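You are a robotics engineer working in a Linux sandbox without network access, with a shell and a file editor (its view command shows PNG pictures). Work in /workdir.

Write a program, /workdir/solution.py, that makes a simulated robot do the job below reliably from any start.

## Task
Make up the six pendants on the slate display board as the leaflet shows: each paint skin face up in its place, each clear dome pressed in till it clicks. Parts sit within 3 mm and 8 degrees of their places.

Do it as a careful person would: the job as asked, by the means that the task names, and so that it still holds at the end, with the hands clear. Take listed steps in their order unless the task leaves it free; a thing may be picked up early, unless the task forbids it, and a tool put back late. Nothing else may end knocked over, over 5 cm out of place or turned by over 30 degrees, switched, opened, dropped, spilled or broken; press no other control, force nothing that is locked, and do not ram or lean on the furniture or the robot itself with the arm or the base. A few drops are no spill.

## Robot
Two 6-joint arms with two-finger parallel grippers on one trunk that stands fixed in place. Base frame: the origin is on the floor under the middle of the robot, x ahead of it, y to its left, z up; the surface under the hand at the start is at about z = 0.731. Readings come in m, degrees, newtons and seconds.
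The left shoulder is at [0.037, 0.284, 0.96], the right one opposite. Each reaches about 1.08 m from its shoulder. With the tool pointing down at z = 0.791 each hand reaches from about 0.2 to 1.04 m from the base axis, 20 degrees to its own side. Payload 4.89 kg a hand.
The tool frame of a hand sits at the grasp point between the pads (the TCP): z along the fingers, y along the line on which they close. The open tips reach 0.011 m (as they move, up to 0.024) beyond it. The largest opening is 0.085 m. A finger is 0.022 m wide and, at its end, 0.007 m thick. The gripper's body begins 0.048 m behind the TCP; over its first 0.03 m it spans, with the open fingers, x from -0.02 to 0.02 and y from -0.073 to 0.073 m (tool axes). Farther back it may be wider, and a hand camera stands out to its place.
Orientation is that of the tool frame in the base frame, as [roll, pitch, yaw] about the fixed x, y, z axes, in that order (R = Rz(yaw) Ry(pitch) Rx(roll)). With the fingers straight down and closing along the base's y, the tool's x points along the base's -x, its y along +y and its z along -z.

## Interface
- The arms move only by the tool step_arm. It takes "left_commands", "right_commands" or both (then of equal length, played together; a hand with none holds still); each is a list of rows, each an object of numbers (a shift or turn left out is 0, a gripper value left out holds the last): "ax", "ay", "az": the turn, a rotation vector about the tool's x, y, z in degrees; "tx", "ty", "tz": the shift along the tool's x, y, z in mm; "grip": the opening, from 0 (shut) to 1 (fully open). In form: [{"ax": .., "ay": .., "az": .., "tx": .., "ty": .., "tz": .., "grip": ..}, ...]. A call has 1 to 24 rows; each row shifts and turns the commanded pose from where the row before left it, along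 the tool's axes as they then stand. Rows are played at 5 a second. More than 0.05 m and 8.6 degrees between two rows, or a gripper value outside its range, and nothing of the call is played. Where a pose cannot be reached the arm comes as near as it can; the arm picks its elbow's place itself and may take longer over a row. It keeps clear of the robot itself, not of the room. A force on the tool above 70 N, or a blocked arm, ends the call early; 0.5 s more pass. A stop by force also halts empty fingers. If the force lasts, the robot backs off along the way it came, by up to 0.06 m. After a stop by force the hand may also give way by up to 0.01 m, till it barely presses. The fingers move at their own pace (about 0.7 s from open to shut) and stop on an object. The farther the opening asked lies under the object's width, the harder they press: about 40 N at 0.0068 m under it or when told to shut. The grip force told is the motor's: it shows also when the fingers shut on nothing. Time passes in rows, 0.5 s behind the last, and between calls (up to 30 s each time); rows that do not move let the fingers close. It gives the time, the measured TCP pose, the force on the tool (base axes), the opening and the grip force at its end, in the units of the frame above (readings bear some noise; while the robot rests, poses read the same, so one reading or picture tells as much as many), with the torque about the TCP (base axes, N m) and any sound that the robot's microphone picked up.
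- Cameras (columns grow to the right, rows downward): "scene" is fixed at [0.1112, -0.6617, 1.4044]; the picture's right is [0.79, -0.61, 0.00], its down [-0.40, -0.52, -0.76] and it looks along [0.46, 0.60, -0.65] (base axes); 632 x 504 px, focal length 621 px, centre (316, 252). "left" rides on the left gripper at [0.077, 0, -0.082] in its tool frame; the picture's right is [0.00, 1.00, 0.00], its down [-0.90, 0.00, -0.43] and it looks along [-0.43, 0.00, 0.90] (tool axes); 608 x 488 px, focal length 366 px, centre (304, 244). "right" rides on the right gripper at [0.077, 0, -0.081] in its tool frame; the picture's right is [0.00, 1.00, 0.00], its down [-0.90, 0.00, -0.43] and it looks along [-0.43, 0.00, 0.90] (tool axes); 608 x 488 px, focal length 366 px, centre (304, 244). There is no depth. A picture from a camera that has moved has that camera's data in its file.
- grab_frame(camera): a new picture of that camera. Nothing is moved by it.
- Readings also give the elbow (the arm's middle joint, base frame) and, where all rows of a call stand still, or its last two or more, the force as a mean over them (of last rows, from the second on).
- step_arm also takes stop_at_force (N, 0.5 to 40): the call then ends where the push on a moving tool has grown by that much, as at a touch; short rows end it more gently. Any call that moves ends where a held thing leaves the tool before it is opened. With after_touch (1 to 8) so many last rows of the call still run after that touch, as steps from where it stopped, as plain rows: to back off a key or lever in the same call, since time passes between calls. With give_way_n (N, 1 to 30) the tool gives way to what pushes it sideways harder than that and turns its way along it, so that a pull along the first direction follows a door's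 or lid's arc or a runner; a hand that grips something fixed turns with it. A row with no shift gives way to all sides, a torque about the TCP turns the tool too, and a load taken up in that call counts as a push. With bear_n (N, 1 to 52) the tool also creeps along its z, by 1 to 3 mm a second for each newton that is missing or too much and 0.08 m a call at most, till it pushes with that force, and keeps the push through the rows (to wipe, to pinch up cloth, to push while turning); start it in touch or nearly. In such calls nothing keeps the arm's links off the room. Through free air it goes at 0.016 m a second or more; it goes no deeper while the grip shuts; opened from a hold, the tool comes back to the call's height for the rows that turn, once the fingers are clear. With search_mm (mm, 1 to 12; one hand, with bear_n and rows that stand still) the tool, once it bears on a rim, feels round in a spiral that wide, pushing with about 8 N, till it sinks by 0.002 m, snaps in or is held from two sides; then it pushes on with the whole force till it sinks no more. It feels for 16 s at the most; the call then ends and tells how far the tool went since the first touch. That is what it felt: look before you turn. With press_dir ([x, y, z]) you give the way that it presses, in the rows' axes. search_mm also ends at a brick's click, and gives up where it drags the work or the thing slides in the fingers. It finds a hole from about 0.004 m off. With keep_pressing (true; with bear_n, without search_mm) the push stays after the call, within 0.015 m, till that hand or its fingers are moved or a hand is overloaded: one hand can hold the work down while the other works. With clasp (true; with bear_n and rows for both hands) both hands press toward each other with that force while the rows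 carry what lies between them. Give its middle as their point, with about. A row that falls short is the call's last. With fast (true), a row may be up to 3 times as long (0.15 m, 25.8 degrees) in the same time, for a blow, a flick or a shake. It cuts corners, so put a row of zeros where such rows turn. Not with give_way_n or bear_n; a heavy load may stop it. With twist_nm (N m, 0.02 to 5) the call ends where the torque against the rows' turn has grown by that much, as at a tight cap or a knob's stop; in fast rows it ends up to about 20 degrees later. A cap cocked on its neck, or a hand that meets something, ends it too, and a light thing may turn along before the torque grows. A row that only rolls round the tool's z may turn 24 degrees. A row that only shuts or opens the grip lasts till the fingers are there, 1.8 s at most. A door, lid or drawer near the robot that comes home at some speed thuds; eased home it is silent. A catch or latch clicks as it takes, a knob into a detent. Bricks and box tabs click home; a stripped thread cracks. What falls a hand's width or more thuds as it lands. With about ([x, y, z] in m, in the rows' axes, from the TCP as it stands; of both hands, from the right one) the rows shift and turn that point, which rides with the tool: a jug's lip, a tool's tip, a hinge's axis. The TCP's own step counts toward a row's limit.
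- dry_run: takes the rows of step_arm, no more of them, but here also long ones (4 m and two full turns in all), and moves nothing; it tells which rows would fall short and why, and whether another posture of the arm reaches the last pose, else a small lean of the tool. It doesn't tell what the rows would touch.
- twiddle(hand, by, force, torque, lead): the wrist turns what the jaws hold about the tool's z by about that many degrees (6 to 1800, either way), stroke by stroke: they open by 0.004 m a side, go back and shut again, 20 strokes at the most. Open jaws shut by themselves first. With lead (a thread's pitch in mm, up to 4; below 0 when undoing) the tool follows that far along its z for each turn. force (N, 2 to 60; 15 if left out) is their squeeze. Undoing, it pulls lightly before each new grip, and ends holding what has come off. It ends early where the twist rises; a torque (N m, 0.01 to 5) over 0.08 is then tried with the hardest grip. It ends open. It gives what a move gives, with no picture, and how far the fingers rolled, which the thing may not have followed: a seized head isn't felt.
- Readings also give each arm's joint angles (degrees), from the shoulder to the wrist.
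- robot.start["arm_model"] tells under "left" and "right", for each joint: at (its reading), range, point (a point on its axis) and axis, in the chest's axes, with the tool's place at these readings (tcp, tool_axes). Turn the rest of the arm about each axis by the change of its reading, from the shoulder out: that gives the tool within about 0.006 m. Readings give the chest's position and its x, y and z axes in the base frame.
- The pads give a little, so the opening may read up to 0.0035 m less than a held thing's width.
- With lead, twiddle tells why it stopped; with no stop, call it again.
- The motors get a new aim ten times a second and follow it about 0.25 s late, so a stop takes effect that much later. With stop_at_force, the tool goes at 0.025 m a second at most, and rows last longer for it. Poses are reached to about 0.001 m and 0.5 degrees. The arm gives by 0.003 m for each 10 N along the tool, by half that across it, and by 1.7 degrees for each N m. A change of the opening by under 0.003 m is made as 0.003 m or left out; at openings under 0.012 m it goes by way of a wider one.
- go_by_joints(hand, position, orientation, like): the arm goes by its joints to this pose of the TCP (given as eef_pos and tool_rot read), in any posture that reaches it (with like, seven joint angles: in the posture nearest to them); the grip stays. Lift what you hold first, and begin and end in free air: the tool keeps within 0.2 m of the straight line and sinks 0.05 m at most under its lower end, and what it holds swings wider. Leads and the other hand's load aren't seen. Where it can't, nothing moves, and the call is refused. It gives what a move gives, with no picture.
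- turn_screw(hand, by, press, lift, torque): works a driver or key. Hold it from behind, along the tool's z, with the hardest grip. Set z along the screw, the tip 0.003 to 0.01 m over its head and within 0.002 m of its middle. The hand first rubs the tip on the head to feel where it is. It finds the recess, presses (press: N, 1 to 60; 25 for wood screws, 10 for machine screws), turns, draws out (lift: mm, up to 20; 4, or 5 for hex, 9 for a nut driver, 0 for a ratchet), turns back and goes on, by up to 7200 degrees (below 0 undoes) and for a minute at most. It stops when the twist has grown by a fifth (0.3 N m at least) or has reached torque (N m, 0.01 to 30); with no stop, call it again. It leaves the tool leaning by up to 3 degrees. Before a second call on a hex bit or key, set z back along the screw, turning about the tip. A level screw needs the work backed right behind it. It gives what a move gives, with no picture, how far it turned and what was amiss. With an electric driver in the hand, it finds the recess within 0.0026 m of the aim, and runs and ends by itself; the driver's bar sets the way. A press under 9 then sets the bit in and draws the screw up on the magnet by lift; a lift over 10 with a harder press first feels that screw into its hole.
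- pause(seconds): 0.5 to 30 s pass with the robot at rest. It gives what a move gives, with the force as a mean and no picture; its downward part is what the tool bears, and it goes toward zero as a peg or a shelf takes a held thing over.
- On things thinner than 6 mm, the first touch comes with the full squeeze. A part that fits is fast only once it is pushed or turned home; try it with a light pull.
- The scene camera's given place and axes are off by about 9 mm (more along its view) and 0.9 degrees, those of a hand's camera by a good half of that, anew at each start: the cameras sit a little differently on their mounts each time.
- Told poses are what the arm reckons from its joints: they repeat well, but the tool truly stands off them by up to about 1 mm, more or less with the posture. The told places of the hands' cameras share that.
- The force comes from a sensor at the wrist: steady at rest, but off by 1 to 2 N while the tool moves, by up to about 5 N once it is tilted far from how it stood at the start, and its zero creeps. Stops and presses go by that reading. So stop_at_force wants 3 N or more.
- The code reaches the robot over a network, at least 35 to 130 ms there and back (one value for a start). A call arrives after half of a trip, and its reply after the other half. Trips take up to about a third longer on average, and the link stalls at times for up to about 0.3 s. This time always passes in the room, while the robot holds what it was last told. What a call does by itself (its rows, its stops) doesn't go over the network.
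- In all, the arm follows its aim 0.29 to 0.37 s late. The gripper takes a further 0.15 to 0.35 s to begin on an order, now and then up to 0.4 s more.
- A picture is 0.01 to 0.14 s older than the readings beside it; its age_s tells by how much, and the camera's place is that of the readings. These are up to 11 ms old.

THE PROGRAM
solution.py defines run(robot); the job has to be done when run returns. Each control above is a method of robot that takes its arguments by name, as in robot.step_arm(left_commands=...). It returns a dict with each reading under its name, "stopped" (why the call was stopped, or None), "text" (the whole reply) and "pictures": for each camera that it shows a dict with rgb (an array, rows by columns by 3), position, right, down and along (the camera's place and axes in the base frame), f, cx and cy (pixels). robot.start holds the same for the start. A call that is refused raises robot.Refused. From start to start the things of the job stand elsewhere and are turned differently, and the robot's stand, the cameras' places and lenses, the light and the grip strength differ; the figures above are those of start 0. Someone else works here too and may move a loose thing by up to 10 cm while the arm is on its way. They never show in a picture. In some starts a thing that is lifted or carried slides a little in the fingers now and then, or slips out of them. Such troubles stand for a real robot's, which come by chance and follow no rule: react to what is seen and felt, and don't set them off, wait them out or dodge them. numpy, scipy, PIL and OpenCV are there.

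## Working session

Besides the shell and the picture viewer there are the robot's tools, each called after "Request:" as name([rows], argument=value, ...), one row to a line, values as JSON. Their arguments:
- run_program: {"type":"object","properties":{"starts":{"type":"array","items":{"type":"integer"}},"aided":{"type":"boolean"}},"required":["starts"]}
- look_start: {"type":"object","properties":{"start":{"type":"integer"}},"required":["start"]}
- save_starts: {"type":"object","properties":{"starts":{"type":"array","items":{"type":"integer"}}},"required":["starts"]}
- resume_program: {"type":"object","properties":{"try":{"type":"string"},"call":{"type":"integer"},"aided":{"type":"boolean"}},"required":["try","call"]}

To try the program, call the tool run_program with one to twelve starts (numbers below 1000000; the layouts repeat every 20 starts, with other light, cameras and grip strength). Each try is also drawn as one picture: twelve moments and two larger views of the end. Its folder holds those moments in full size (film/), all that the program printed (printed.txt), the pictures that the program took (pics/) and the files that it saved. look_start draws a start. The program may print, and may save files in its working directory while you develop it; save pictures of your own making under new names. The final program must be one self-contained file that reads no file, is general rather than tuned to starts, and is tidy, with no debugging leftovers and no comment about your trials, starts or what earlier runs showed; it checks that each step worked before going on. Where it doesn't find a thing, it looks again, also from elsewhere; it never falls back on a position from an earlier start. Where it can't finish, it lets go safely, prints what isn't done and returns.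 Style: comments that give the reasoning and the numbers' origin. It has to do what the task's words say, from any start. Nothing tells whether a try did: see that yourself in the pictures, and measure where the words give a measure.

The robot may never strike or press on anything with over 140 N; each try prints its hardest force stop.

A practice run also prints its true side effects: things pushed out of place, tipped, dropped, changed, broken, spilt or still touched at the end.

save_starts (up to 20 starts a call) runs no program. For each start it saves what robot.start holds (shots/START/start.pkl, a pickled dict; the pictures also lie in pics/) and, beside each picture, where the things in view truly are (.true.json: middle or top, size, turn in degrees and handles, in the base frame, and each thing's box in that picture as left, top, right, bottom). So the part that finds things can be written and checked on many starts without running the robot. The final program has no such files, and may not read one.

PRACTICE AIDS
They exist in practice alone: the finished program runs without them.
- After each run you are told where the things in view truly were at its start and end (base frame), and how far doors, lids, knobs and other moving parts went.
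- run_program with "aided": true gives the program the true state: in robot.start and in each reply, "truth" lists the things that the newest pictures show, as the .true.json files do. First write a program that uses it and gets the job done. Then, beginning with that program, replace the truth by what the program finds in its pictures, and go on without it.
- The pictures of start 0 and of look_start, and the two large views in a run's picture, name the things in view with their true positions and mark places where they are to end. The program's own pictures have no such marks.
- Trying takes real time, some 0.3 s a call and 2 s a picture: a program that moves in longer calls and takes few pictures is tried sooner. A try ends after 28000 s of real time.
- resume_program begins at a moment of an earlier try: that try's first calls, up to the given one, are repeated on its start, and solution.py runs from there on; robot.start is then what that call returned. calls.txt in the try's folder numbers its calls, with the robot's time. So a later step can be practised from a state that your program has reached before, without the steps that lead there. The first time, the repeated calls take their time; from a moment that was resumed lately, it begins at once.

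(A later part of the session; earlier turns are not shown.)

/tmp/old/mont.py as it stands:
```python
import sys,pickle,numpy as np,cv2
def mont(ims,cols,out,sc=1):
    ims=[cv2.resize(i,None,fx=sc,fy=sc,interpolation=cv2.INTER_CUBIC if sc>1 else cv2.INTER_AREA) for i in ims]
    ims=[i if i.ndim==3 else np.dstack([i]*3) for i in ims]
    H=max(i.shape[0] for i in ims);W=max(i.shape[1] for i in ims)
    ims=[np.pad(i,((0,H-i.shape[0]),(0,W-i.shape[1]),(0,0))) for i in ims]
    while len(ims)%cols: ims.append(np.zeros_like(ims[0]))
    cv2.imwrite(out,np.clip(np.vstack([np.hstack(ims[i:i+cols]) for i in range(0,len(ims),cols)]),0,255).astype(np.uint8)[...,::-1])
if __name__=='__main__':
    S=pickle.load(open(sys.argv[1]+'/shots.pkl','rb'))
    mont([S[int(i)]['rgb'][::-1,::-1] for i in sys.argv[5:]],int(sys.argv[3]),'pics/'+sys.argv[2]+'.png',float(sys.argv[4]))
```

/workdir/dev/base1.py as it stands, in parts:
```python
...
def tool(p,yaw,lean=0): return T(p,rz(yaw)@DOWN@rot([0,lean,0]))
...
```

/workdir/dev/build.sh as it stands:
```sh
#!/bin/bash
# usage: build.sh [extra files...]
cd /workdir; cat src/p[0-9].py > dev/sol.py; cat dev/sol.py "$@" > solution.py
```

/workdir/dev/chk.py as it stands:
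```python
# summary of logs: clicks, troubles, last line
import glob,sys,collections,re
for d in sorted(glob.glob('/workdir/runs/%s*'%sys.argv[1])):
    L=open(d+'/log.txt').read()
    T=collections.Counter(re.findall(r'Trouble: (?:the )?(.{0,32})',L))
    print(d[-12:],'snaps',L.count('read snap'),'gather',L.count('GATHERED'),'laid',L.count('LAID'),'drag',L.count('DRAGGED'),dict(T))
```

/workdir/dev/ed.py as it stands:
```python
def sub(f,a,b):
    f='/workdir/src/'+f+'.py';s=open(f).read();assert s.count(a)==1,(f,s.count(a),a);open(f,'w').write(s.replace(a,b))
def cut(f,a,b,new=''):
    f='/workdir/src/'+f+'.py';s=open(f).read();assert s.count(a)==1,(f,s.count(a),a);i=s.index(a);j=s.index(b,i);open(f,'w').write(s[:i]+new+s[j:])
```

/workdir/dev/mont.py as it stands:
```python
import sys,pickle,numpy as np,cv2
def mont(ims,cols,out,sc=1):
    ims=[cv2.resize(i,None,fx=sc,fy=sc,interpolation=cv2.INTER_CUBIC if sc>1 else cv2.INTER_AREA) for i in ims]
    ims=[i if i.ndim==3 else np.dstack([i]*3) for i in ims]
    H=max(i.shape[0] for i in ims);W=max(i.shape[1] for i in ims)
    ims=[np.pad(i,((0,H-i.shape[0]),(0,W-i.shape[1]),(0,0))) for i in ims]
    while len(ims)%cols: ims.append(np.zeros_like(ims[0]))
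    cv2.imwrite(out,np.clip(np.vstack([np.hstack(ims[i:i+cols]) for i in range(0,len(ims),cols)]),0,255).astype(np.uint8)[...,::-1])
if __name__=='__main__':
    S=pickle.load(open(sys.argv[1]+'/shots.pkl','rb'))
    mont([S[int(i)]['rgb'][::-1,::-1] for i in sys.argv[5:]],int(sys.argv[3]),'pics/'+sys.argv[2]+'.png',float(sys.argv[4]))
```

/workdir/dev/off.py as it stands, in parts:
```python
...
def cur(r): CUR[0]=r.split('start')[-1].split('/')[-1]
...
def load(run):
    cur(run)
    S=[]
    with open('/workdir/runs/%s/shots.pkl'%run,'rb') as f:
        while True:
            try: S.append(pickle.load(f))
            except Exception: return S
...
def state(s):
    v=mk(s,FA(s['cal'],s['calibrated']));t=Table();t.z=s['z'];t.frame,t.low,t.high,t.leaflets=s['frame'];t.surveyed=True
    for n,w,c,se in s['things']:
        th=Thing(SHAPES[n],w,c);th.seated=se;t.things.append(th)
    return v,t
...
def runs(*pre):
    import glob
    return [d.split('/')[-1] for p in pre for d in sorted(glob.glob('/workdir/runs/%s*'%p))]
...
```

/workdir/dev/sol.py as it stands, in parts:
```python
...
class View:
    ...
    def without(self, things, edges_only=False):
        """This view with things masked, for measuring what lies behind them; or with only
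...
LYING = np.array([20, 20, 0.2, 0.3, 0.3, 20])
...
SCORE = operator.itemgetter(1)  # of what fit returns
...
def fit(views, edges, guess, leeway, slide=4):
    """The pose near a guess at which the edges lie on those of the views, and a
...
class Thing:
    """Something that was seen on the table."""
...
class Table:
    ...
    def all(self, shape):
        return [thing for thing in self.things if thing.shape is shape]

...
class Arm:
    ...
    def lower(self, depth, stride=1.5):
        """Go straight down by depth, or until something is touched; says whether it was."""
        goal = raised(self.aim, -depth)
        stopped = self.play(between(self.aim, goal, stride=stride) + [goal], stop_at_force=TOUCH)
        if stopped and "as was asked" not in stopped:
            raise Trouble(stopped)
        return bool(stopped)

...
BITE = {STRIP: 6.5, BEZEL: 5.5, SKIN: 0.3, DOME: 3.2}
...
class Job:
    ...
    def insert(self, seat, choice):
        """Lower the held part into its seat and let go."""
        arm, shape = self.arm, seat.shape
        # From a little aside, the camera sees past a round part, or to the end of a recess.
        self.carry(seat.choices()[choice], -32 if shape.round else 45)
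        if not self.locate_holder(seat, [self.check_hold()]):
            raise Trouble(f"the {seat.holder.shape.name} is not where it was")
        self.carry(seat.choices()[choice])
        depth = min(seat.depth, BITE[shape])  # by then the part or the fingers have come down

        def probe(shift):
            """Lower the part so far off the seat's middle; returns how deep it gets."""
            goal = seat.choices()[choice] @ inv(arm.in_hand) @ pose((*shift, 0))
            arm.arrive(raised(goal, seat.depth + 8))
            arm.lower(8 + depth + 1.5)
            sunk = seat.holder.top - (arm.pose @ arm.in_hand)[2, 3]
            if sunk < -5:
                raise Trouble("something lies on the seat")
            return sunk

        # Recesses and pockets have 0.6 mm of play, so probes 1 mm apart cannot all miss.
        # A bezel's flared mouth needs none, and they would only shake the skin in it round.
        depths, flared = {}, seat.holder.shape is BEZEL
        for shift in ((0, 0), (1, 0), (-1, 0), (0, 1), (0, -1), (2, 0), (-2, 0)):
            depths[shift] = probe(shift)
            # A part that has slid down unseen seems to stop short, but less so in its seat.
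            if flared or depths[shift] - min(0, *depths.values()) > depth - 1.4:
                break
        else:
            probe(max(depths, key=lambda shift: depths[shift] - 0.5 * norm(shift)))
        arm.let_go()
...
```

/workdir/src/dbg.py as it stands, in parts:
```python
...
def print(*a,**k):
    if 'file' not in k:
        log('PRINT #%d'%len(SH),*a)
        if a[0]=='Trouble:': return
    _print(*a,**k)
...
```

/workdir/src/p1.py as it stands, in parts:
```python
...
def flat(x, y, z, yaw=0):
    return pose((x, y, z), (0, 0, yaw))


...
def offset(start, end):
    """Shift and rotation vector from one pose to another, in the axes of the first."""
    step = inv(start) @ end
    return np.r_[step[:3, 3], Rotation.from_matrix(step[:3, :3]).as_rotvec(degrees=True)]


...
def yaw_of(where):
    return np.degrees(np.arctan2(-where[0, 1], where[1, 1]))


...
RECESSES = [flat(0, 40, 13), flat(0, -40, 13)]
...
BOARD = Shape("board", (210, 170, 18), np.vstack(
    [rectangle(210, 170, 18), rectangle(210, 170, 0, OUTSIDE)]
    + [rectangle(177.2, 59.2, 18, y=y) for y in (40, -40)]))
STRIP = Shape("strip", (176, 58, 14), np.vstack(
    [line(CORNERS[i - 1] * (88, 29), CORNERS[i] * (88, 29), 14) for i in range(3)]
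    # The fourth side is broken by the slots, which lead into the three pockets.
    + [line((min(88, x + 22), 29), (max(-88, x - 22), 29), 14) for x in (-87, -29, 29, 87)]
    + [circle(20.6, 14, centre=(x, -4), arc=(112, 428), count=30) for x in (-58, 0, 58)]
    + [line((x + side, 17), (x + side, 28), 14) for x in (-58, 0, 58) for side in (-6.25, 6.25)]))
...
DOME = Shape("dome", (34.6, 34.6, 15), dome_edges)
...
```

View /workdir/pics/a.png

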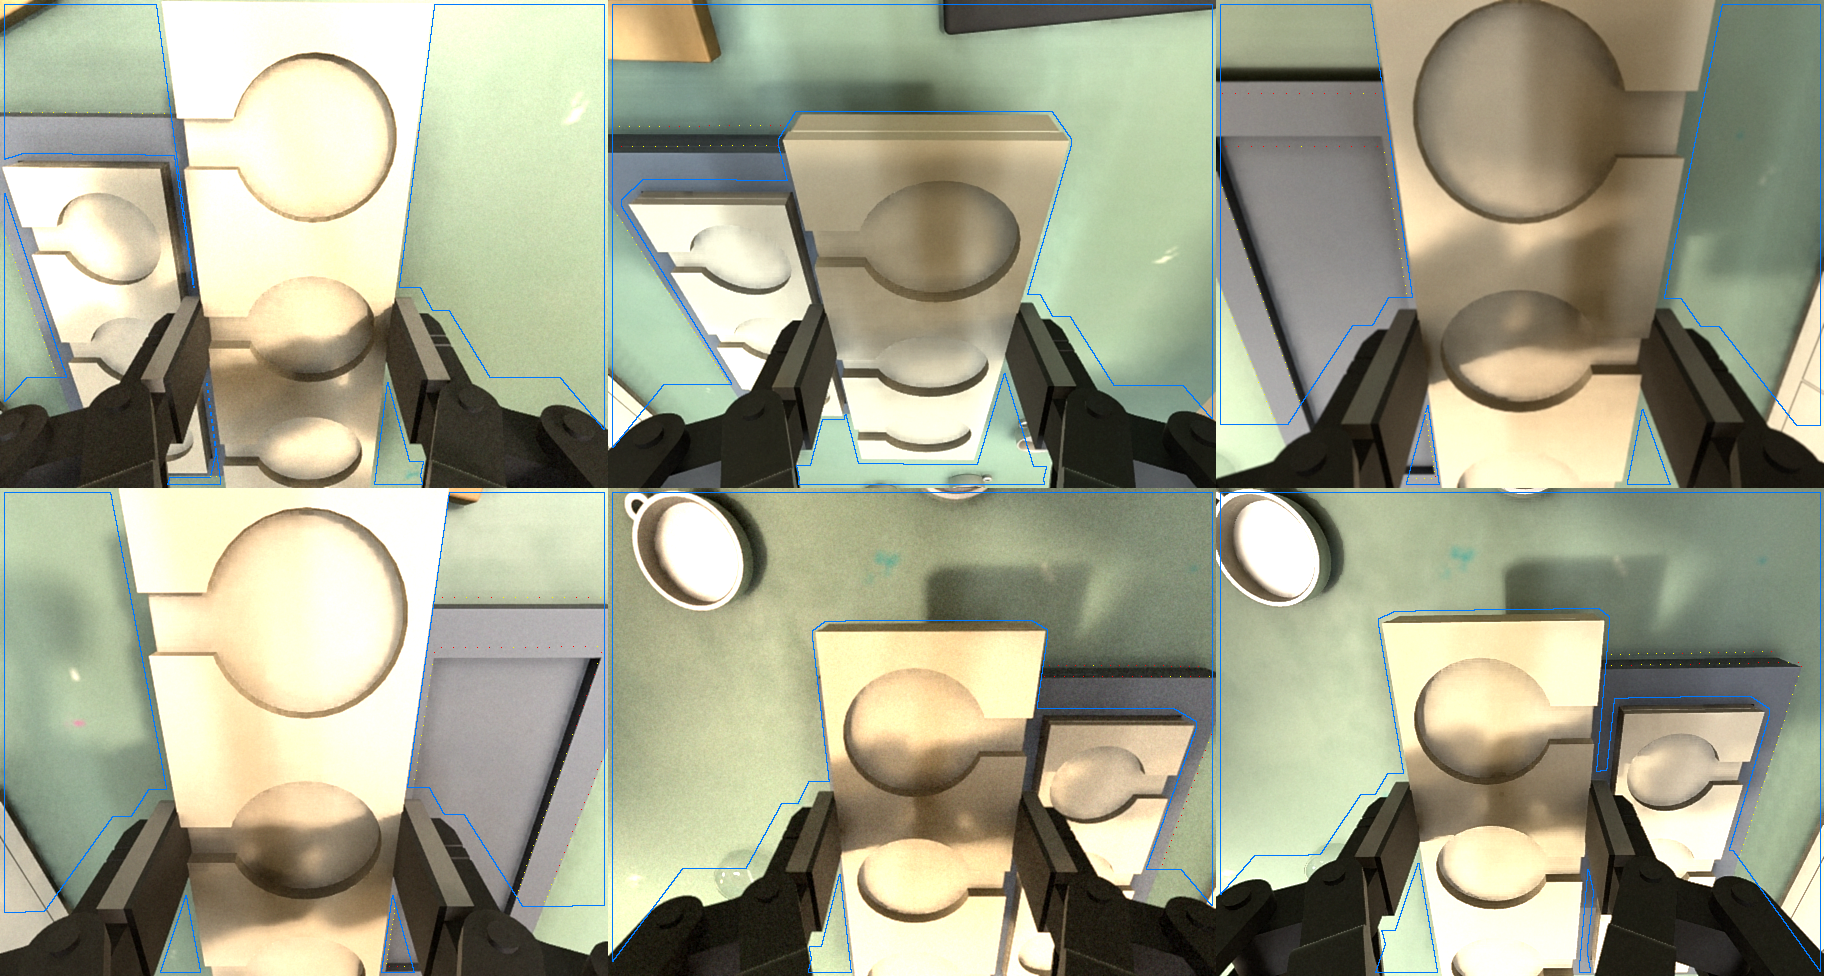

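```bash
cd /workdir/dev; cat > t96.py <<'E'
from off import *
import os
if not os.path.exists('holder.pkl'):
    C=[]
    for r in runs('031','035','038','039','040','043','046'):
        S=load(r)
        for i,s in enumerate(S[:-6]):
            if s['held'] and s['held'][0]=='strip' and 'check_hold' in s['why'] and 'insert' in s['why'] and 'sits' in S[i+1]['why']:
                C.append((r,i,s,[w for n,w,c,se in S[i+3]['things'] if n=='board'][0]))
    pickle.dump(C,open('holder.pkl','wb'))
E=[]
for r,i,s,after in pickle.load(open('holder.pkl','rb')):
    cur(r);v,t=state(s);b=t.all(BOARD)[0];held=Thing(STRIP,v.tool@s['held'][1]);se=[x for x in t.all(STRIP) if x.seated]
    v=v.without([held]+se);R=RECESSES[len(se)];err=lambda w:norm(offset(after@R,flat(*w[:2,3],after[2,3],yaw_of(w))@R)[[0,1,5]]*(1,1,1.5))
    row=[err(b.pose)];sc=[]
    for lee in (LYING,np.array([20,20,.2,.05,.05,20]),np.array([1,1,.2,.05,.05,.3]),np.array([.3,.3,.2,.05,.05,.1]),np.array([1,1,1,.05,.05,.1])):
        w,q=max((fit([v],BOARD.edges,b.pose,lee,sl) for sl in (0,7)),key=SCORE);row.append(err(w));sc.append(q)
    E.append(row+sc)
E=np.array(E);print(len(E));print(np.percentile(E[:,:6],[50,75,90,95,100],axis=0));print(np.percentile(E[:,6:],[0,5,50],axis=0))
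E
python t96.py
```

```text
83
[[0.31 0.71 0.68 0.67 0.58 0.51]
 [0.44 0.9  0.91 0.9  0.78 0.73]
 [0.59 1.13 1.15 1.12 0.91 0.96]
 [0.69 1.37 1.36 1.23 0.97 1.42]
 [4.16 3.62 3.65 3.77 3.9  3.83]]
[[0.73 0.67 0.65 0.63 0.68]
 [0.8  0.78 0.78 0.77 0.78]
 [0.93 0.92 0.92 0.92 0.92]]
```

```bash
cd /workdir/dev; python - <<'E'
from ed import *
sub('p5','''        depth = min(seat.depth, BITE[shape])  # by then the part or the fingers have come down
''','''        # By this depth, the part or the fingers have come down. A dome is let go just before,
        # as the touch would shake the skin under it round.
        depth, beyond = min(seat.depth, BITE[shape]), -1.2 if shape is DOME else 1.5
''')
sub('p5','''arm.lower(8 + depth + 1.5)''','''arm.lower(8 + depth + beyond)''')
sub('p5','''        # A bezel's flared mouth needs none, and they would only shake the skin in it round.
''','''        # A bezel's mouth is flared, and one does for it.
''')
E
./build.sh; python lint.py; ./build.sh src/dbg.py; rm -f ../runs/00*/shots.pkl ../runs/01[0-7]*/shots.pkl
```

```text
undefined set() unused set()
```

Request:
run_program(starts=[361,362,365,367,372,373,374,375,376,377,378,379], aided=true)

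```text
start 361: the program ran to its end; ended at 1087 s after 623 calls; force stops 0; side effects: none; picture: runs/047_start361/film.png
truly, at the start (base frame, m): slate display board middle [0.503, 0.082, 0.751], turned 98.0 degrees; display strip middle [0.297, 0.064, 0.749], turned -93.0 degrees; display strip middle [0.531, 0.325, 0.749], turned -87.0 degrees; pendant bezel middle [0.268, 0.233, 0.748], turned -43.0 degrees; red paint skin disc middle [0.568, -0.128, 0.763], turned -95.0 degrees; pendant bezel middle [0.443, 0.265, 0.748], turned 76.0 degrees; yellow paint skin disc middle [0.558, -0.251, 0.763], turned -95.0 degrees; pendant bezel middle [0.35, 0.217, 0.748], turned 58.0 degrees; green paint skin disc middle [0.506, -0.123, 0.763], turned -95.0 degrees; pendant bezel middle [0.447, 0.44, 0.748], turned 90.0 degrees; blue paint skin disc middle [0.497, -0.246, 0.763], turned -95.0 degrees; pendant bezel middle [0.297, 0.344, 0.748], turned -45.0 degrees; purple paint skin disc middle [0.501, -0.185, 0.763], turned -95.0 degrees; pendant bezel middle [0.66, 0.279, 0.748], turned 14.0 degrees; pink paint skin disc middle [0.563, -0.189, 0.763], turned -95.0 degrees; clear dome middle [0.362, 0.041, 0.75], turned -108.0 degrees
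truly, at the end (base frame, m): slate display board middle [0.503, 0.082, 0.751], turned 98.0 degrees; display strip middle [0.464, 0.076, 0.762], turned -82.0 degrees; display strip middle [0.543, 0.086, 0.762], turned -82.0 degrees; pendant bezel middle [0.458, 0.134, 0.771], turned -82.0 degrees; red paint skin disc middle [0.531, 0.143, 0.77], turned -82.0 degrees; pendant bezel middle [0.536, 0.143, 0.771], turned -82.0 degrees; yellow paint skin disc middle [0.54, 0.086, 0.77], turned -83.0 degrees; pendant bezel middle [0.552, 0.03, 0.771], turned -82.0 degrees; green paint skin disc middle [0.547, 0.029, 0.77], turned -81.0 degrees; pendant bezel middle [0.474, 0.019, 0.771], turned -82.0 degrees; blue paint skin disc middle [0.453, 0.133, 0.77], turned -81.0 degrees; pendant bezel middle [0.465, 0.076, 0.771], turned -82.0 degrees; purple paint skin disc middle [0.46, 0.075, 0.77], turned -82.0 degrees; pendant bezel middle [0.545, 0.087, 0.771], turned -83.0 degrees; pink paint skin disc middle [0.469, 0.019, 0.77], turned -82.0 degrees; clear dome middle [0.531, 0.143, 0.78], turned -103.0 degrees
All six pendants are made up.

start 362: the program ran to its end; ended at 1260 s after 711 calls; force stops 0; side effects: none; picture: runs/047_start362/film.png
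truly, at the start (base frame, m): slate display board middle [0.765, 0.171, 0.738], turned 103.0 degrees; display strip middle [0.604, 0.177, 0.736], turned 84.0 degrees; display strip middle [0.803, 0.557, 0.736], turned -90.0 degrees; pendant bezel middle [0.522, 0.33, 0.735], turned -10.0 degrees; red paint skin disc middle [0.804, -0.06, 0.75], turned -89.0 degrees; pendant bezel middle [0.646, 0.568, 0.735], turned -45.0 degrees; yellow paint skin disc middle [0.807, -0.184, 0.75], turned -89.0 degrees; pendant bezel middle [0.852, 0.376, 0.735], turned 123.0 degrees; green paint skin disc middle [0.742, -0.061, 0.75], turned -89.0 degrees; pendant bezel middle [0.709, 0.482, 0.735], turned -155.0 degrees; blue paint skin disc middle [0.745, -0.185, 0.75], turned -89.0 degrees; pendant bezel middle [0.757, 0.343, 0.735], turned -170.0 degrees; purple paint skin disc middle [0.744, -0.123, 0.75], turned -89.0 degrees; pendant bezel middle [0.57, 0.485, 0.735], turned -44.0 degrees; pink paint skin disc middle [0.806, -0.122, 0.75], turned -89.0 degrees; clear dome middle [0.639, -0.134, 0.742], turned -35.0 degrees
truly, at the end (base frame, m): slate display board middle [0.765, 0.171, 0.738], turned 103.0 degrees; display strip middle [0.805, 0.179, 0.749], turned -77.0 degrees; display strip middle [0.727, 0.161, 0.749], turned -77.0 degrees; pendant bezel middle [0.819, 0.123, 0.758], turned -77.0 degrees; red paint skin disc middle [0.788, 0.234, 0.757], turned -77.0 degrees; pendant bezel middle [0.728, 0.161, 0.758], turned -77.0 degrees; yellow paint skin disc middle [0.801, 0.177, 0.757], turned -75.0 degrees; pendant bezel middle [0.806, 0.179, 0.758], turned -76.0 degrees; green paint skin disc middle [0.815, 0.123, 0.757], turned -77.0 degrees; pendant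 bezel middle [0.741, 0.104, 0.758], turned -76.0 degrees; blue paint skin disc middle [0.709, 0.216, 0.757], turned -77.0 degrees; pendant bezel middle [0.793, 0.235, 0.758], turned -77.0 degrees; purple paint skin disc middle [0.724, 0.159, 0.757], turned -77.0 degrees; pendant bezel middle [0.715, 0.217, 0.758], turned -77.0 degrees; pink paint skin disc middle [0.736, 0.103, 0.757], turned -76.0 degrees; clear dome middle [0.815, 0.122, 0.767], turned -20.0 degrees
All six pendants are made up.

start 365: the program ran to its end; ended at 1532 s after 832 calls; force stops 0; side effects: none; picture: runs/047_start365/film.png
truly, at the start (base frame, m): slate display board middle [0.567, -0.031, 0.753], turned -123.0 degrees; display strip middle [0.394, 0.009, 0.751], turned -99.0 degrees; display strip middle [0.679, 0.208, 0.751], turned 92.0 degrees; pendant bezel middle [0.634, 0.359, 0.75], turned 1.0 degrees; red paint skin disc middle [0.591, -0.223, 0.765], turned -99.0 degrees; pendant bezel middle [0.368, 0.153, 0.75], turned 137.0 degrees; yellow paint skin disc middle [0.571, -0.345, 0.765], turned -99.0 degrees; pendant bezel middle [0.308, -0.061, 0.75], turned -7.0 degrees; green paint skin disc middle [0.529, -0.213, 0.765], turned -99.0 degrees; pendant bezel middle [0.517, 0.399, 0.75], turned -143.0 degrees; blue paint skin disc middle [0.51, -0.335, 0.765], turned -99.0 degrees; pendant bezel middle [0.427, 0.313, 0.75], turned -126.0 degrees; purple paint skin disc middle [0.52, -0.274, 0.765], turned -99.0 degrees; pendant bezel middle [0.508, 0.306, 0.75], turned 82.0 degrees; pink paint skin disc middle [0.581, -0.284, 0.765], turned -99.0 degrees; clear dome middle [0.359, -0.246, 0.757], turned 83.0 degrees
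truly, at the end (base frame, m): slate display board middle [0.568, -0.031, 0.753], turned -123.0 degrees; display strip middle [0.602, -0.053, 0.764], turned -123.0 degrees; display strip middle [0.535, -0.009, 0.764], turned -123.0 degrees; pendant bezel middle [0.572, -0.102, 0.773], turned -126.0 degrees; red paint skin disc middle [0.629, -0.002, 0.772], turned -124.0 degrees; pendant bezel middle [0.505, -0.059, 0.773], turned -121.0 degrees; yellow paint skin disc middle [0.599, -0.051, 0.772], turned -123.0 degrees; pendant bezel middle [0.537, -0.01, 0.773], turned -123.0 degrees; green paint skin disc middle [0.568, -0.099, 0.772], turned -123.0 degrees; pendant bezel middle [0.568, 0.039, 0.773], turned -125.0 degrees; blue paint skin disc middle [0.564, 0.042, 0.772], turned -123.0 degrees; pendant bezel middle [0.603, -0.053, 0.773], turned -123.0 degrees; purple paint skin disc middle [0.532, -0.007, 0.772], turned -123.0 degrees; pendant bezel middle [0.634, -0.004, 0.773], turned -123.0 degrees; pink paint skin disc middle [0.5, -0.057, 0.772], turned -122.0 degrees; clear dome middle [0.598, -0.051, 0.782], turned 81.0 degrees
All six pendants are made up.

start 367: the program ran to its end; ended at 1100 s after 642 calls; force stops 0; side effects: none; picture: runs/047_start367/film.png
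truly, at the start (base frame, m): slate display board middle [0.654, 0.168, 0.75], turned -81.0 degrees; display strip middle [0.46, 0.184, 0.748], turned 91.0 degrees; display strip middle [0.515, 0.557, 0.748], turned -83.0 degrees; pendant bezel middle [0.714, 0.363, 0.747], turned -35.0 degrees; red paint skin disc middle [0.748, -0.005, 0.762], turned -92.0 degrees; pendant bezel middle [0.764, 0.505, 0.747], turned 174.0 degrees; yellow paint skin disc middle [0.744, -0.129, 0.762], turned -92.0 degrees; pendant bezel middle [0.613, 0.37, 0.747], turned -139.0 degrees; green paint skin disc middle [0.686, -0.003, 0.762], turned -92.0 degrees; blue paint skin disc middle [0.682, -0.127, 0.762], turned -92.0 degrees; pendant bezel middle [0.457, 0.425, 0.747], turned 135.0 degrees; purple paint skin disc middle [0.684, -0.065, 0.762], turned -92.0 degrees; pendant bezel middle [0.534, 0.355, 0.747], turned -91.0 degrees; pink paint skin disc middle [0.746, -0.067, 0.762], turned -92.0 degrees; clear dome middle [0.53, -0.219, 0.749], turned -119.0 degrees; clear dome middle [0.916, -0.135, 0.749], turned 159.0 degrees
truly, at the end (base frame, m): slate display board middle [0.654, 0.168, 0.75], turned -81.0 degrees; display strip middle [0.694, 0.174, 0.761], turned -81.0 degrees; display strip middle [0.615, 0.162, 0.761], turned -81.0 degrees; pendant bezel middle [0.687, 0.231, 0.77], turned -81.0 degrees; red paint skin disc middle [0.682, 0.231, 0.769], turned -80.0 degrees; pendant bezel middle [0.625, 0.106, 0.77], turned -82.0 degrees; yellow paint skin disc middle [0.69, 0.173, 0.769], turned -81.0 degrees; pendant bezel middle [0.695, 0.174, 0.77], turned -81.0 degrees; green paint skin disc middle [0.699, 0.115, 0.769], turned -81.0 degrees; pendant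 bezel middle [0.607, 0.22, 0.77], turned -81.0 degrees; blue paint skin disc middle [0.603, 0.219, 0.769], turned -82.0 degrees; pendant bezel middle [0.616, 0.163, 0.77], turned -82.0 degrees; purple paint skin disc middle [0.612, 0.162, 0.769], turned -83.0 degrees; pendant bezel middle [0.704, 0.116, 0.77], turned -80.0 degrees; pink paint skin disc middle [0.62, 0.105, 0.769], turned -83.0 degrees; clear dome middle [0.602, 0.219, 0.779], turned -108.0 degrees
All six pendants are made up.

start 372: the program ran to its end; ended at 1055 s after 612 calls; force stops 0; side effects: none; picture: runs/047_start372/film.png
truly, at the start (base frame, m): slate display board middle [0.644, 0.12, 0.736], turned -89.0 degrees; display strip middle [0.458, 0.035, 0.734], turned -43.0 degrees; display strip middle [0.567, 0.479, 0.734], turned -175.0 degrees; pendant bezel middle [0.32, 0.419, 0.733], turned -22.0 degrees; red paint skin disc middle [0.733, -0.035, 0.748], turned -74.0 degrees; pendant bezel middle [0.381, 0.575, 0.733], turned 92.0 degrees; yellow paint skin disc middle [0.767, -0.155, 0.748], turned -74.0 degrees; pendant bezel middle [0.379, 0.33, 0.733], turned 1.0 degrees; green paint skin disc middle [0.674, -0.052, 0.748], turned -74.0 degrees; pendant bezel middle [0.408, 0.508, 0.733], turned -32.0 degrees; blue paint skin disc middle [0.707, -0.172, 0.748], turned -74.0 degrees; pendant bezel middle [0.633, 0.378, 0.733], turned -19.0 degrees; purple paint skin disc middle [0.69, -0.112, 0.748], turned -74.0 degrees; pendant bezel middle [0.449, 0.263, 0.733], turned 42.0 degrees; pink paint skin disc middle [0.75, -0.095, 0.748], turned -74.0 degrees; clear dome middle [0.677, -0.265, 0.735], turned -142.0 degrees
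truly, at the end (base frame, m): slate display board middle [0.644, 0.12, 0.736], turned -89.0 degrees; display strip middle [0.684, 0.121, 0.747], turned -89.0 degrees; display strip middle [0.604, 0.12, 0.747], turned -89.0 degrees; pendant bezel middle [0.605, 0.178, 0.756], turned -91.0 degrees; red paint skin disc middle [0.679, 0.179, 0.755], turned -89.0 degrees; pendant bezel middle [0.607, 0.062, 0.756], turned -90.0 degrees; yellow paint skin disc middle [0.68, 0.122, 0.755], turned -89.0 degrees; pendant bezel middle [0.686, 0.063, 0.756], turned -88.0 degrees; green paint skin disc middle [0.681, 0.064, 0.755], turned -89.0 degrees; pendant bezel middle [0.606, 0.12, 0.756], turned -90.0 degrees; blue paint skin disc middle [0.599, 0.179, 0.755], turned -90.0 degrees; pendant bezel middle [0.684, 0.179, 0.756], turned -90.0 degrees; purple paint skin disc middle [0.601, 0.12, 0.755], turned -91.0 degrees; pendant bezel middle [0.685, 0.121, 0.756], turned -89.0 degrees; pink paint skin disc middle [0.601, 0.062, 0.755], turned -91.0 degrees; clear dome middle [0.6, 0.178, 0.765], turned -94.0 degrees
All six pendants are made up.

start 373: the program ran to its end; ended at 1158 s after 666 calls; force stops 0; side effects: none; picture: runs/047_start373/film.png
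truly, at the start (base frame, m): slate display board middle [0.59, 0.206, 0.748], turned 78.0 degrees; display strip middle [0.448, 0.218, 0.746], turned -100.0 degrees; display strip middle [0.769, 0.562, 0.746], turned 77.0 degrees; pendant bezel middle [0.524, 0.658, 0.745], turned -146.0 degrees; red paint skin disc middle [0.665, -0.054, 0.76], turned -100.0 degrees; pendant bezel middle [0.581, 0.363, 0.745], turned -20.0 degrees; yellow paint skin disc middle [0.642, -0.176, 0.76], turned -100.0 degrees; pendant bezel middle [0.449, 0.404, 0.745], turned -167.0 degrees; green paint skin disc middle [0.604, -0.043, 0.76], turned -100.0 degrees; pendant bezel middle [0.671, 0.615, 0.745], turned 133.0 degrees; blue paint skin disc middle [0.581, -0.165, 0.76], turned -100.0 degrees; pendant bezel middle [0.761, 0.346, 0.745], turned -142.0 degrees; purple paint skin disc middle [0.592, -0.104, 0.76], turned -100.0 degrees; pendant bezel middle [0.493, 0.514, 0.745], turned -103.0 degrees; pink paint skin disc middle [0.653, -0.115, 0.76], turned -100.0 degrees; clear dome middle [0.324, 0.06, 0.746], turned -128.0 degrees
truly, at the end (base frame, m): slate display board middle [0.59, 0.206, 0.748], turned 78.0 degrees; display strip middle [0.63, 0.198, 0.759], turned -102.0 degrees; display strip middle [0.552, 0.214, 0.759], turned -102.0 degrees; pendant bezel middle [0.54, 0.157, 0.768], turned -102.0 degrees; red paint skin disc middle [0.637, 0.255, 0.767], turned -101.0 degrees; pendant bezel middle [0.643, 0.254, 0.768], turned -101.0 degrees; yellow paint skin disc middle [0.625, 0.198, 0.767], turned -102.0 degrees; pendant bezel middle [0.619, 0.14, 0.768], turned -100.0 degrees; green paint skin disc middle [0.615, 0.14, 0.767], turned -100.0 degrees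; pendant bezel middle [0.553, 0.214, 0.768], turned -102.0 degrees; blue paint skin disc middle [0.559, 0.271, 0.767], turned -101.0 degrees; pendant bezel middle [0.63, 0.197, 0.768], turned -100.0 degrees; purple paint skin disc middle [0.548, 0.214, 0.767], turned -102.0 degrees; pendant bezel middle [0.564, 0.27, 0.768], turned -102.0 degrees; pink paint skin disc middle [0.535, 0.159, 0.767], turned -103.0 degrees; clear dome middle [0.548, 0.215, 0.777], turned -140.0 degrees
All six pendants are made up.

start 374: the program ran to its end; ended at 1416 s after 760 calls; force stops 0; side effects: none; picture: runs/047_start374/film.png
truly, at the start (base frame, m): slate display board middle [0.747, 0.19, 0.743], turned -108.0 degrees; display strip middle [0.582, 0.257, 0.741], turned -96.0 degrees; display strip middle [1.018, 0.445, 0.741], turned 158.0 degrees; pendant bezel middle [0.858, 0.595, 0.74], turned -126.0 degrees; red paint skin disc middle [0.809, -0.009, 0.755], turned -110.0 degrees; pendant bezel middle [0.854, 0.522, 0.74], turned 61.0 degrees; yellow paint skin disc middle [0.766, -0.125, 0.755], turned -110.0 degrees; pendant bezel middle [0.754, 0.385, 0.74], turned -113.0 degrees; green paint skin disc middle [0.751, 0.013, 0.755], turned -110.0 degrees; pendant bezel middle [0.912, 0.371, 0.74], turned -151.0 degrees; blue paint skin disc middle [0.708, -0.104, 0.755], turned -110.0 degrees; pendant bezel middle [0.664, 0.399, 0.74], turned -160.0 degrees; purple paint skin disc middle [0.729, -0.045, 0.755], turned -110.0 degrees; pendant bezel middle [0.748, 0.515, 0.74], turned 99.0 degrees; pink paint skin disc middle [0.787, -0.067, 0.755], turned -110.0 degrees; clear dome middle [0.56, 0.017, 0.747], turned 61.0 degrees
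truly, at the end (base frame, m): slate display board middle [0.747, 0.19, 0.743], turned -108.0 degrees; display strip middle [0.786, 0.177, 0.754], turned -108.0 degrees; display strip middle [0.71, 0.203, 0.754], turned -108.0 degrees; pendant bezel middle [0.692, 0.148, 0.763], turned -109.0 degrees; red paint skin disc middle [0.801, 0.233, 0.762], turned -107.0 degrees; pendant bezel middle [0.712, 0.202, 0.763], turned -109.0 degrees; yellow paint skin disc middle [0.782, 0.177, 0.762], turned -107.0 degrees; pendant bezel middle [0.805, 0.231, 0.763], turned -108.0 degrees; green paint skin disc middle [0.762, 0.122, 0.762], turned -108.0 degrees; pendant bezel middle [0.787, 0.176, 0.763], turned -108.0 degrees; blue paint skin disc middle [0.724, 0.259, 0.762], turned -108.0 degrees; pendant bezel middle [0.768, 0.121, 0.763], turned -109.0 degrees; purple paint skin disc middle [0.707, 0.203, 0.762], turned -109.0 degrees; pendant bezel middle [0.729, 0.257, 0.763], turned -108.0 degrees; pink paint skin disc middle [0.688, 0.149, 0.762], turned -109.0 degrees; clear dome middle [0.783, 0.178, 0.772], turned 80.0 degrees
All six pendants are made up.

start 375: the program ran to its end; ended at 1233 s after 686 calls; force stops 0; side effects: none; picture: runs/047_start375/film.png
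truly, at the start (base frame, m): slate display board middle [0.534, 0.137, 0.753], turned -95.0 degrees; display strip middle [0.376, 0.111, 0.751], turned -81.0 degrees; display strip middle [0.657, 0.38, 0.751], turned -104.0 degrees; pendant bezel middle [0.349, 0.253, 0.75], turned -110.0 degrees; red paint skin disc middle [0.604, -0.076, 0.765], turned -65.0 degrees; pendant bezel middle [0.463, 0.445, 0.75], turned 93.0 degrees; yellow paint skin disc middle [0.657, -0.188, 0.765], turned -65.0 degrees; pendant bezel middle [0.445, 0.528, 0.75], turned 51.0 degrees; green paint skin disc middle [0.548, -0.102, 0.765], turned -65.0 degrees; pendant bezel middle [0.539, 0.511, 0.75], turned -174.0 degrees; blue paint skin disc middle [0.601, -0.214, 0.765], turned -65.0 degrees; pendant bezel middle [0.436, 0.342, 0.75], turned -148.0 degrees; purple paint skin disc middle [0.574, -0.158, 0.765], turned -65.0 degrees; pendant bezel middle [0.539, 0.321, 0.75], turned 20.0 degrees; pink paint skin disc middle [0.63, -0.132, 0.765], turned -65.0 degrees; clear dome middle [0.292, -0.282, 0.752], turned -105.0 degrees
truly, at the end (base frame, m): slate display board middle [0.534, 0.137, 0.753], turned -95.0 degrees; display strip middle [0.575, 0.133, 0.764], turned -95.0 degrees; display strip middle [0.495, 0.14, 0.764], turned -95.0 degrees; pendant bezel middle [0.571, 0.075, 0.773], turned -95.0 degrees; red paint skin disc middle [0.575, 0.191, 0.772], turned -96.0 degrees; pendant bezel middle [0.501, 0.197, 0.773], turned -95.0 degrees; yellow paint skin disc middle [0.57, 0.132, 0.772], turned -95.0 degrees; pendant bezel middle [0.491, 0.082, 0.773], turned -94.0 degrees; green paint skin disc middle [0.566, 0.076, 0.772], turned -94.0 degrees; pendant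 bezel middle [0.496, 0.139, 0.773], turned -95.0 degrees; blue paint skin disc middle [0.496, 0.196, 0.772], turned -95.0 degrees; pendant bezel middle [0.576, 0.133, 0.773], turned -94.0 degrees; purple paint skin disc middle [0.49, 0.139, 0.772], turned -95.0 degrees; pendant bezel middle [0.581, 0.19, 0.773], turned -95.0 degrees; pink paint skin disc middle [0.485, 0.082, 0.772], turned -94.0 degrees; clear dome middle [0.486, 0.082, 0.782], turned -114.0 degrees
All six pendants are made up.

start 376: the program ran to its end; ended at 1194 s after 651 calls; force stops 0; side effects: none; picture: runs/047_start376/film.png
truly, at the start (base frame, m): slate display board middle [0.594, 0.162, 0.734], turned -107.0 degrees; display strip middle [0.449, 0.339, 0.732], turned 53.0 degrees; display strip middle [0.82, 0.462, 0.732], turned 7.0 degrees; pendant bezel middle [0.483, 0.552, 0.731], turned -10.0 degrees; red paint skin disc middle [0.649, -0.057, 0.746], turned -106.0 degrees; pendant bezel middle [0.608, 0.447, 0.731], turned 26.0 degrees; yellow paint skin disc middle [0.615, -0.176, 0.746], turned -106.0 degrees; pendant bezel middle [0.632, 0.529, 0.731], turned -29.0 degrees; green paint skin disc middle [0.589, -0.04, 0.746], turned -106.0 degrees; pendant bezel middle [0.505, 0.634, 0.731], turned -53.0 degrees; blue paint skin disc middle [0.556, -0.159, 0.746], turned -106.0 degrees; pendant bezel middle [0.473, 0.482, 0.731], turned 175.0 degrees; purple paint skin disc middle [0.572, -0.1, 0.746], turned -106.0 degrees; pendant bezel middle [0.681, 0.313, 0.731], turned 152.0 degrees; pink paint skin disc middle [0.632, -0.117, 0.746], turned -106.0 degrees; clear dome middle [0.454, 0.196, 0.733], turned -26.0 degrees
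truly, at the end (base frame, m): slate display board middle [0.594, 0.162, 0.734], turned -107.0 degrees; display strip middle [0.633, 0.15, 0.745], turned -107.0 degrees; display strip middle [0.556, 0.173, 0.745], turned -107.0 degrees; pendant bezel middle [0.558, 0.172, 0.754], turned -107.0 degrees; red paint skin disc middle [0.647, 0.208, 0.753], turned -109.0 degrees; pendant bezel middle [0.574, 0.228, 0.754], turned -107.0 degrees; yellow paint skin disc middle [0.629, 0.152, 0.753], turned -107.0 degrees; pendant bezel middle [0.617, 0.095, 0.754], turned -107.0 degrees; green paint skin disc middle [0.612, 0.097, 0.753], turned -107.0 degrees; pendant bezel middle [0.539, 0.117, 0.754], turned -105.0 degrees; blue paint skin disc middle [0.569, 0.23, 0.753], turned -108.0 degrees; pendant bezel middle [0.633, 0.151, 0.754], turned -108.0 degrees; purple paint skin disc middle [0.553, 0.174, 0.753], turned -106.0 degrees; pendant bezel middle [0.651, 0.206, 0.754], turned -108.0 degrees; pink paint skin disc middle [0.534, 0.118, 0.753], turned -107.0 degrees; clear dome middle [0.646, 0.207, 0.763], turned -12.0 degrees
All six pendants are made up.

start 377: the program ran to its end; ended at 1184 s after 641 calls; force stops 0; side effects: none; picture: runs/047_start377/film.png
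truly, at the start (base frame, m): slate display board middle [0.534, 0.226, 0.742], turned -87.0 degrees; display strip middle [0.364, 0.238, 0.74], turned -87.0 degrees; display strip middle [0.721, 0.539, 0.74], turned -150.0 degrees; pendant bezel middle [0.519, 0.615, 0.739], turned -131.0 degrees; red paint skin disc middle [0.619, -0.013, 0.754], turned -87.0 degrees; pendant bezel middle [0.336, 0.588, 0.739], turned -51.0 degrees; yellow paint skin disc middle [0.626, -0.137, 0.754], turned -87.0 degrees; pendant bezel middle [0.317, 0.403, 0.739], turned 75.0 degrees; green paint skin disc middle [0.557, -0.017, 0.754], turned -87.0 degrees; pendant bezel middle [0.501, 0.452, 0.739], turned -61.0 degrees; blue paint skin disc middle [0.564, -0.141, 0.754], turned -87.0 degrees; pendant bezel middle [0.411, 0.404, 0.739], turned -90.0 degrees; purple paint skin disc middle [0.561, -0.079, 0.754], turned -87.0 degrees; pendant bezel middle [0.601, 0.412, 0.739], turned -91.0 degrees; pink paint skin disc middle [0.623, -0.075, 0.754], turned -87.0 degrees; clear dome middle [0.377, -0.029, 0.747], turned 97.0 degrees
truly, at the end (base frame, m): slate display board middle [0.534, 0.226, 0.742], turned -87.0 degrees; display strip middle [0.575, 0.228, 0.753], turned -87.0 degrees; display strip middle [0.495, 0.223, 0.753], turned -87.0 degrees; pendant bezel middle [0.493, 0.28, 0.762], turned -87.0 degrees; red paint skin disc middle [0.568, 0.287, 0.761], turned -86.0 degrees; pendant bezel middle [0.497, 0.223, 0.762], turned -86.0 degrees; yellow paint skin disc middle [0.57, 0.229, 0.761], turned -89.0 degrees; pendant bezel middle [0.5, 0.164, 0.762], turned -86.0 degrees; green paint skin disc middle [0.575, 0.17, 0.761], turned -87.0 degrees; pendant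 bezel middle [0.576, 0.228, 0.762], turned -88.0 degrees; blue paint skin disc middle [0.487, 0.28, 0.761], turned -89.0 degrees; pendant bezel middle [0.58, 0.17, 0.762], turned -85.0 degrees; purple paint skin disc middle [0.492, 0.223, 0.761], turned -87.0 degrees; pendant bezel middle [0.573, 0.287, 0.762], turned -87.0 degrees; pink paint skin disc middle [0.495, 0.165, 0.761], turned -88.0 degrees; clear dome middle [0.492, 0.222, 0.771], turned 98.0 degrees
All six pendants are made up.

start 378: the program ran to its end; ended at 1468 s after 757 calls; force stops 0; side effects: none; picture: runs/047_start378/film.png
truly, at the start (base frame, m): slate display board middle [0.73, 0.24, 0.75], turned 134.0 degrees; display strip middle [0.556, 0.194, 0.748], turned -60.0 degrees; display strip middle [0.6, 0.644, 0.748], turned 42.0 degrees; pendant bezel middle [0.501, 0.472, 0.747], turned 130.0 degrees; red paint skin disc middle [0.864, 0.116, 0.762], turned -49.0 degrees; pendant bezel middle [0.448, 0.32, 0.747], turned 16.0 degrees; yellow paint skin disc middle [0.946, 0.022, 0.762], turned -49.0 degrees; pendant bezel middle [0.678, 0.426, 0.747], turned 72.0 degrees; green paint skin disc middle [0.817, 0.075, 0.762], turned -49.0 degrees; pendant bezel middle [0.401, 0.465, 0.747], turned -77.0 degrees; blue paint skin disc middle [0.899, -0.018, 0.762], turned -49.0 degrees; pendant bezel middle [0.538, 0.391, 0.747], turned 133.0 degrees; purple paint skin disc middle [0.858, 0.028, 0.762], turned -49.0 degrees; pendant bezel middle [0.319, 0.492, 0.747], turned -57.0 degrees; pink paint skin disc middle [0.905, 0.069, 0.762], turned -49.0 degrees; clear dome middle [0.685, -0.158, 0.749], turned 66.0 degrees
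truly, at the end (base frame, m): slate display board middle [0.73, 0.24, 0.75], turned 134.0 degrees; display strip middle [0.76, 0.268, 0.761], turned -46.0 degrees; display strip middle [0.702, 0.212, 0.761], turned -46.0 degrees; pendant bezel middle [0.663, 0.255, 0.77], turned -46.0 degrees; red paint skin disc middle [0.717, 0.306, 0.769], turned -46.0 degrees; pendant bezel middle [0.801, 0.226, 0.77], turned -46.0 degrees; yellow paint skin disc middle [0.756, 0.265, 0.769], turned -46.0 degrees; pendant bezel middle [0.721, 0.31, 0.77], turned -47.0 degrees; green paint skin disc middle [0.797, 0.223, 0.769], turned -46.0 degrees; pendant bezel middle [0.704, 0.213, 0.77], turned -46.0 degrees; blue paint skin disc middle [0.66, 0.252, 0.769], turned -45.0 degrees; pendant bezel middle [0.76, 0.268, 0.77], turned -45.0 degrees; purple paint skin disc middle [0.7, 0.211, 0.769], turned -48.0 degrees; pendant bezel middle [0.744, 0.171, 0.77], turned -46.0 degrees; pink paint skin disc middle [0.739, 0.168, 0.769], turned -46.0 degrees; clear dome middle [0.66, 0.252, 0.779], turned 81.0 degrees
All six pendants are made up.

start 379: the program ran to its end; ended at 1181 s after 641 calls; force stops 0; side effects: none; picture: runs/047_start379/film.png
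truly, at the start (base frame, m): slate display board middle [0.515, 0.029, 0.741], turned -88.0 degrees; display strip middle [0.326, 0.025, 0.739], turned -100.0 degrees; display strip middle [0.585, 0.39, 0.739], turned 76.0 degrees; pendant bezel middle [0.453, 0.438, 0.738], turned 97.0 degrees; red paint skin disc middle [0.541, -0.147, 0.753], turned -89.0 degrees; pendant bezel middle [0.341, 0.272, 0.738], turned -27.0 degrees; yellow paint skin disc middle [0.544, -0.271, 0.753], turned -89.0 degrees; pendant bezel middle [0.448, 0.197, 0.738], turned 72.0 degrees; green paint skin disc middle [0.479, -0.149, 0.753], turned -89.0 degrees; pendant bezel middle [0.235, 0.135, 0.738], turned 123.0 degrees; blue paint skin disc middle [0.482, -0.273, 0.753], turned -89.0 degrees; pendant bezel middle [0.376, 0.361, 0.738], turned -137.0 degrees; purple paint skin disc middle [0.481, -0.211, 0.753], turned -89.0 degrees; pendant bezel middle [0.525, 0.226, 0.738], turned -150.0 degrees; pink paint skin disc middle [0.543, -0.209, 0.753], turned -89.0 degrees; clear dome middle [0.625, -0.293, 0.739], turned -60.0 degrees
truly, at the end (base frame, m): slate display board middle [0.515, 0.029, 0.741], turned -88.0 degrees; display strip middle [0.556, 0.03, 0.752], turned -88.0 degrees; display strip middle [0.476, 0.028, 0.752], turned -88.0 degrees; pendant bezel middle [0.479, -0.029, 0.761], turned -88.0 degrees; red paint skin disc middle [0.55, 0.088, 0.76], turned -88.0 degrees; pendant bezel middle [0.475, 0.086, 0.761], turned -88.0 degrees; yellow paint skin disc middle [0.552, 0.03, 0.76], turned -89.0 degrees; pendant bezel middle [0.555, 0.088, 0.761], turned -88.0 degrees; green paint skin disc middle [0.554, -0.027, 0.76], turned -88.0 degrees;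 pendant bezel middle [0.559, -0.028, 0.761], turned -89.0 degrees; blue paint skin disc middle [0.469, 0.086, 0.76], turned -89.0 degrees; pendant bezel middle [0.477, 0.029, 0.761], turned -88.0 degrees; purple paint skin disc middle [0.472, 0.029, 0.76], turned -89.0 degrees; pendant bezel middle [0.557, 0.031, 0.761], turned -88.0 degrees; pink paint skin disc middle [0.474, -0.029, 0.76], turned -88.0 degrees; clear dome middle [0.552, 0.03, 0.77], turned -58.0 degrees
All six pendants are made up.
```

```bash
cd /workdir; ls; ls bak | tail; cat dev/build.sh; cd dev; python chk.py 047 | tail -80
```

```text
bak
dev
pics
runs
shots
solution.py
src
start0
src_018
src_024
src_025
src_025b
src_028
src_029
src_038
src_039
src_040
#!/bin/bash
# usage: build.sh [extra files...]
cd /workdir; cat src/p[0-9].py > dev/sol.py; cat dev/sol.py "$@" > solution.py
047_start361 snaps 6 gather 0 laid 0 drag 0 {}
047_start362 snaps 6 gather 0 laid 2 drag 0 {'part has slipped out': 1}
047_start365 snaps 6 gather 0 laid 4 drag 0 {'part has slipped out': 4, 'something lies on the seat': 4, 'part is no longer where it was s': 1}
047_start367 snaps 6 gather 0 laid 1 drag 0 {}
047_start372 snaps 6 gather 0 laid 0 drag 0 {}
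047_start373 snaps 6 gather 0 laid 1 drag 0 {'part is not under the fingers': 1, 'part is no longer where it was s': 1}
047_start374 snaps 6 gather 0 laid 2 drag 0 {'part is not under the fingers': 1}
047_start375 snaps 6 gather 0 laid 2 drag 0 {'part has slipped out': 1, 'fingers met something on the way': 1}
047_start376 snaps 6 gather 0 laid 0 drag 0 {'part is not under the fingers': 1, 'fingers did not close on the par': 1, 'part is no longer where it was s': 1}
047_start377 snaps 6 gather 0 laid 1 drag 0 {}
047_start378 snaps 6 gather 0 laid 2 drag 0 {'strip is not felt where it is se': 1, 'fingers did not close on the par': 1, 'part is no longer where it was s': 1, 'part has slipped out': 3}
047_start379 snaps 6 gather 0 laid 1 drag 0 {}
```

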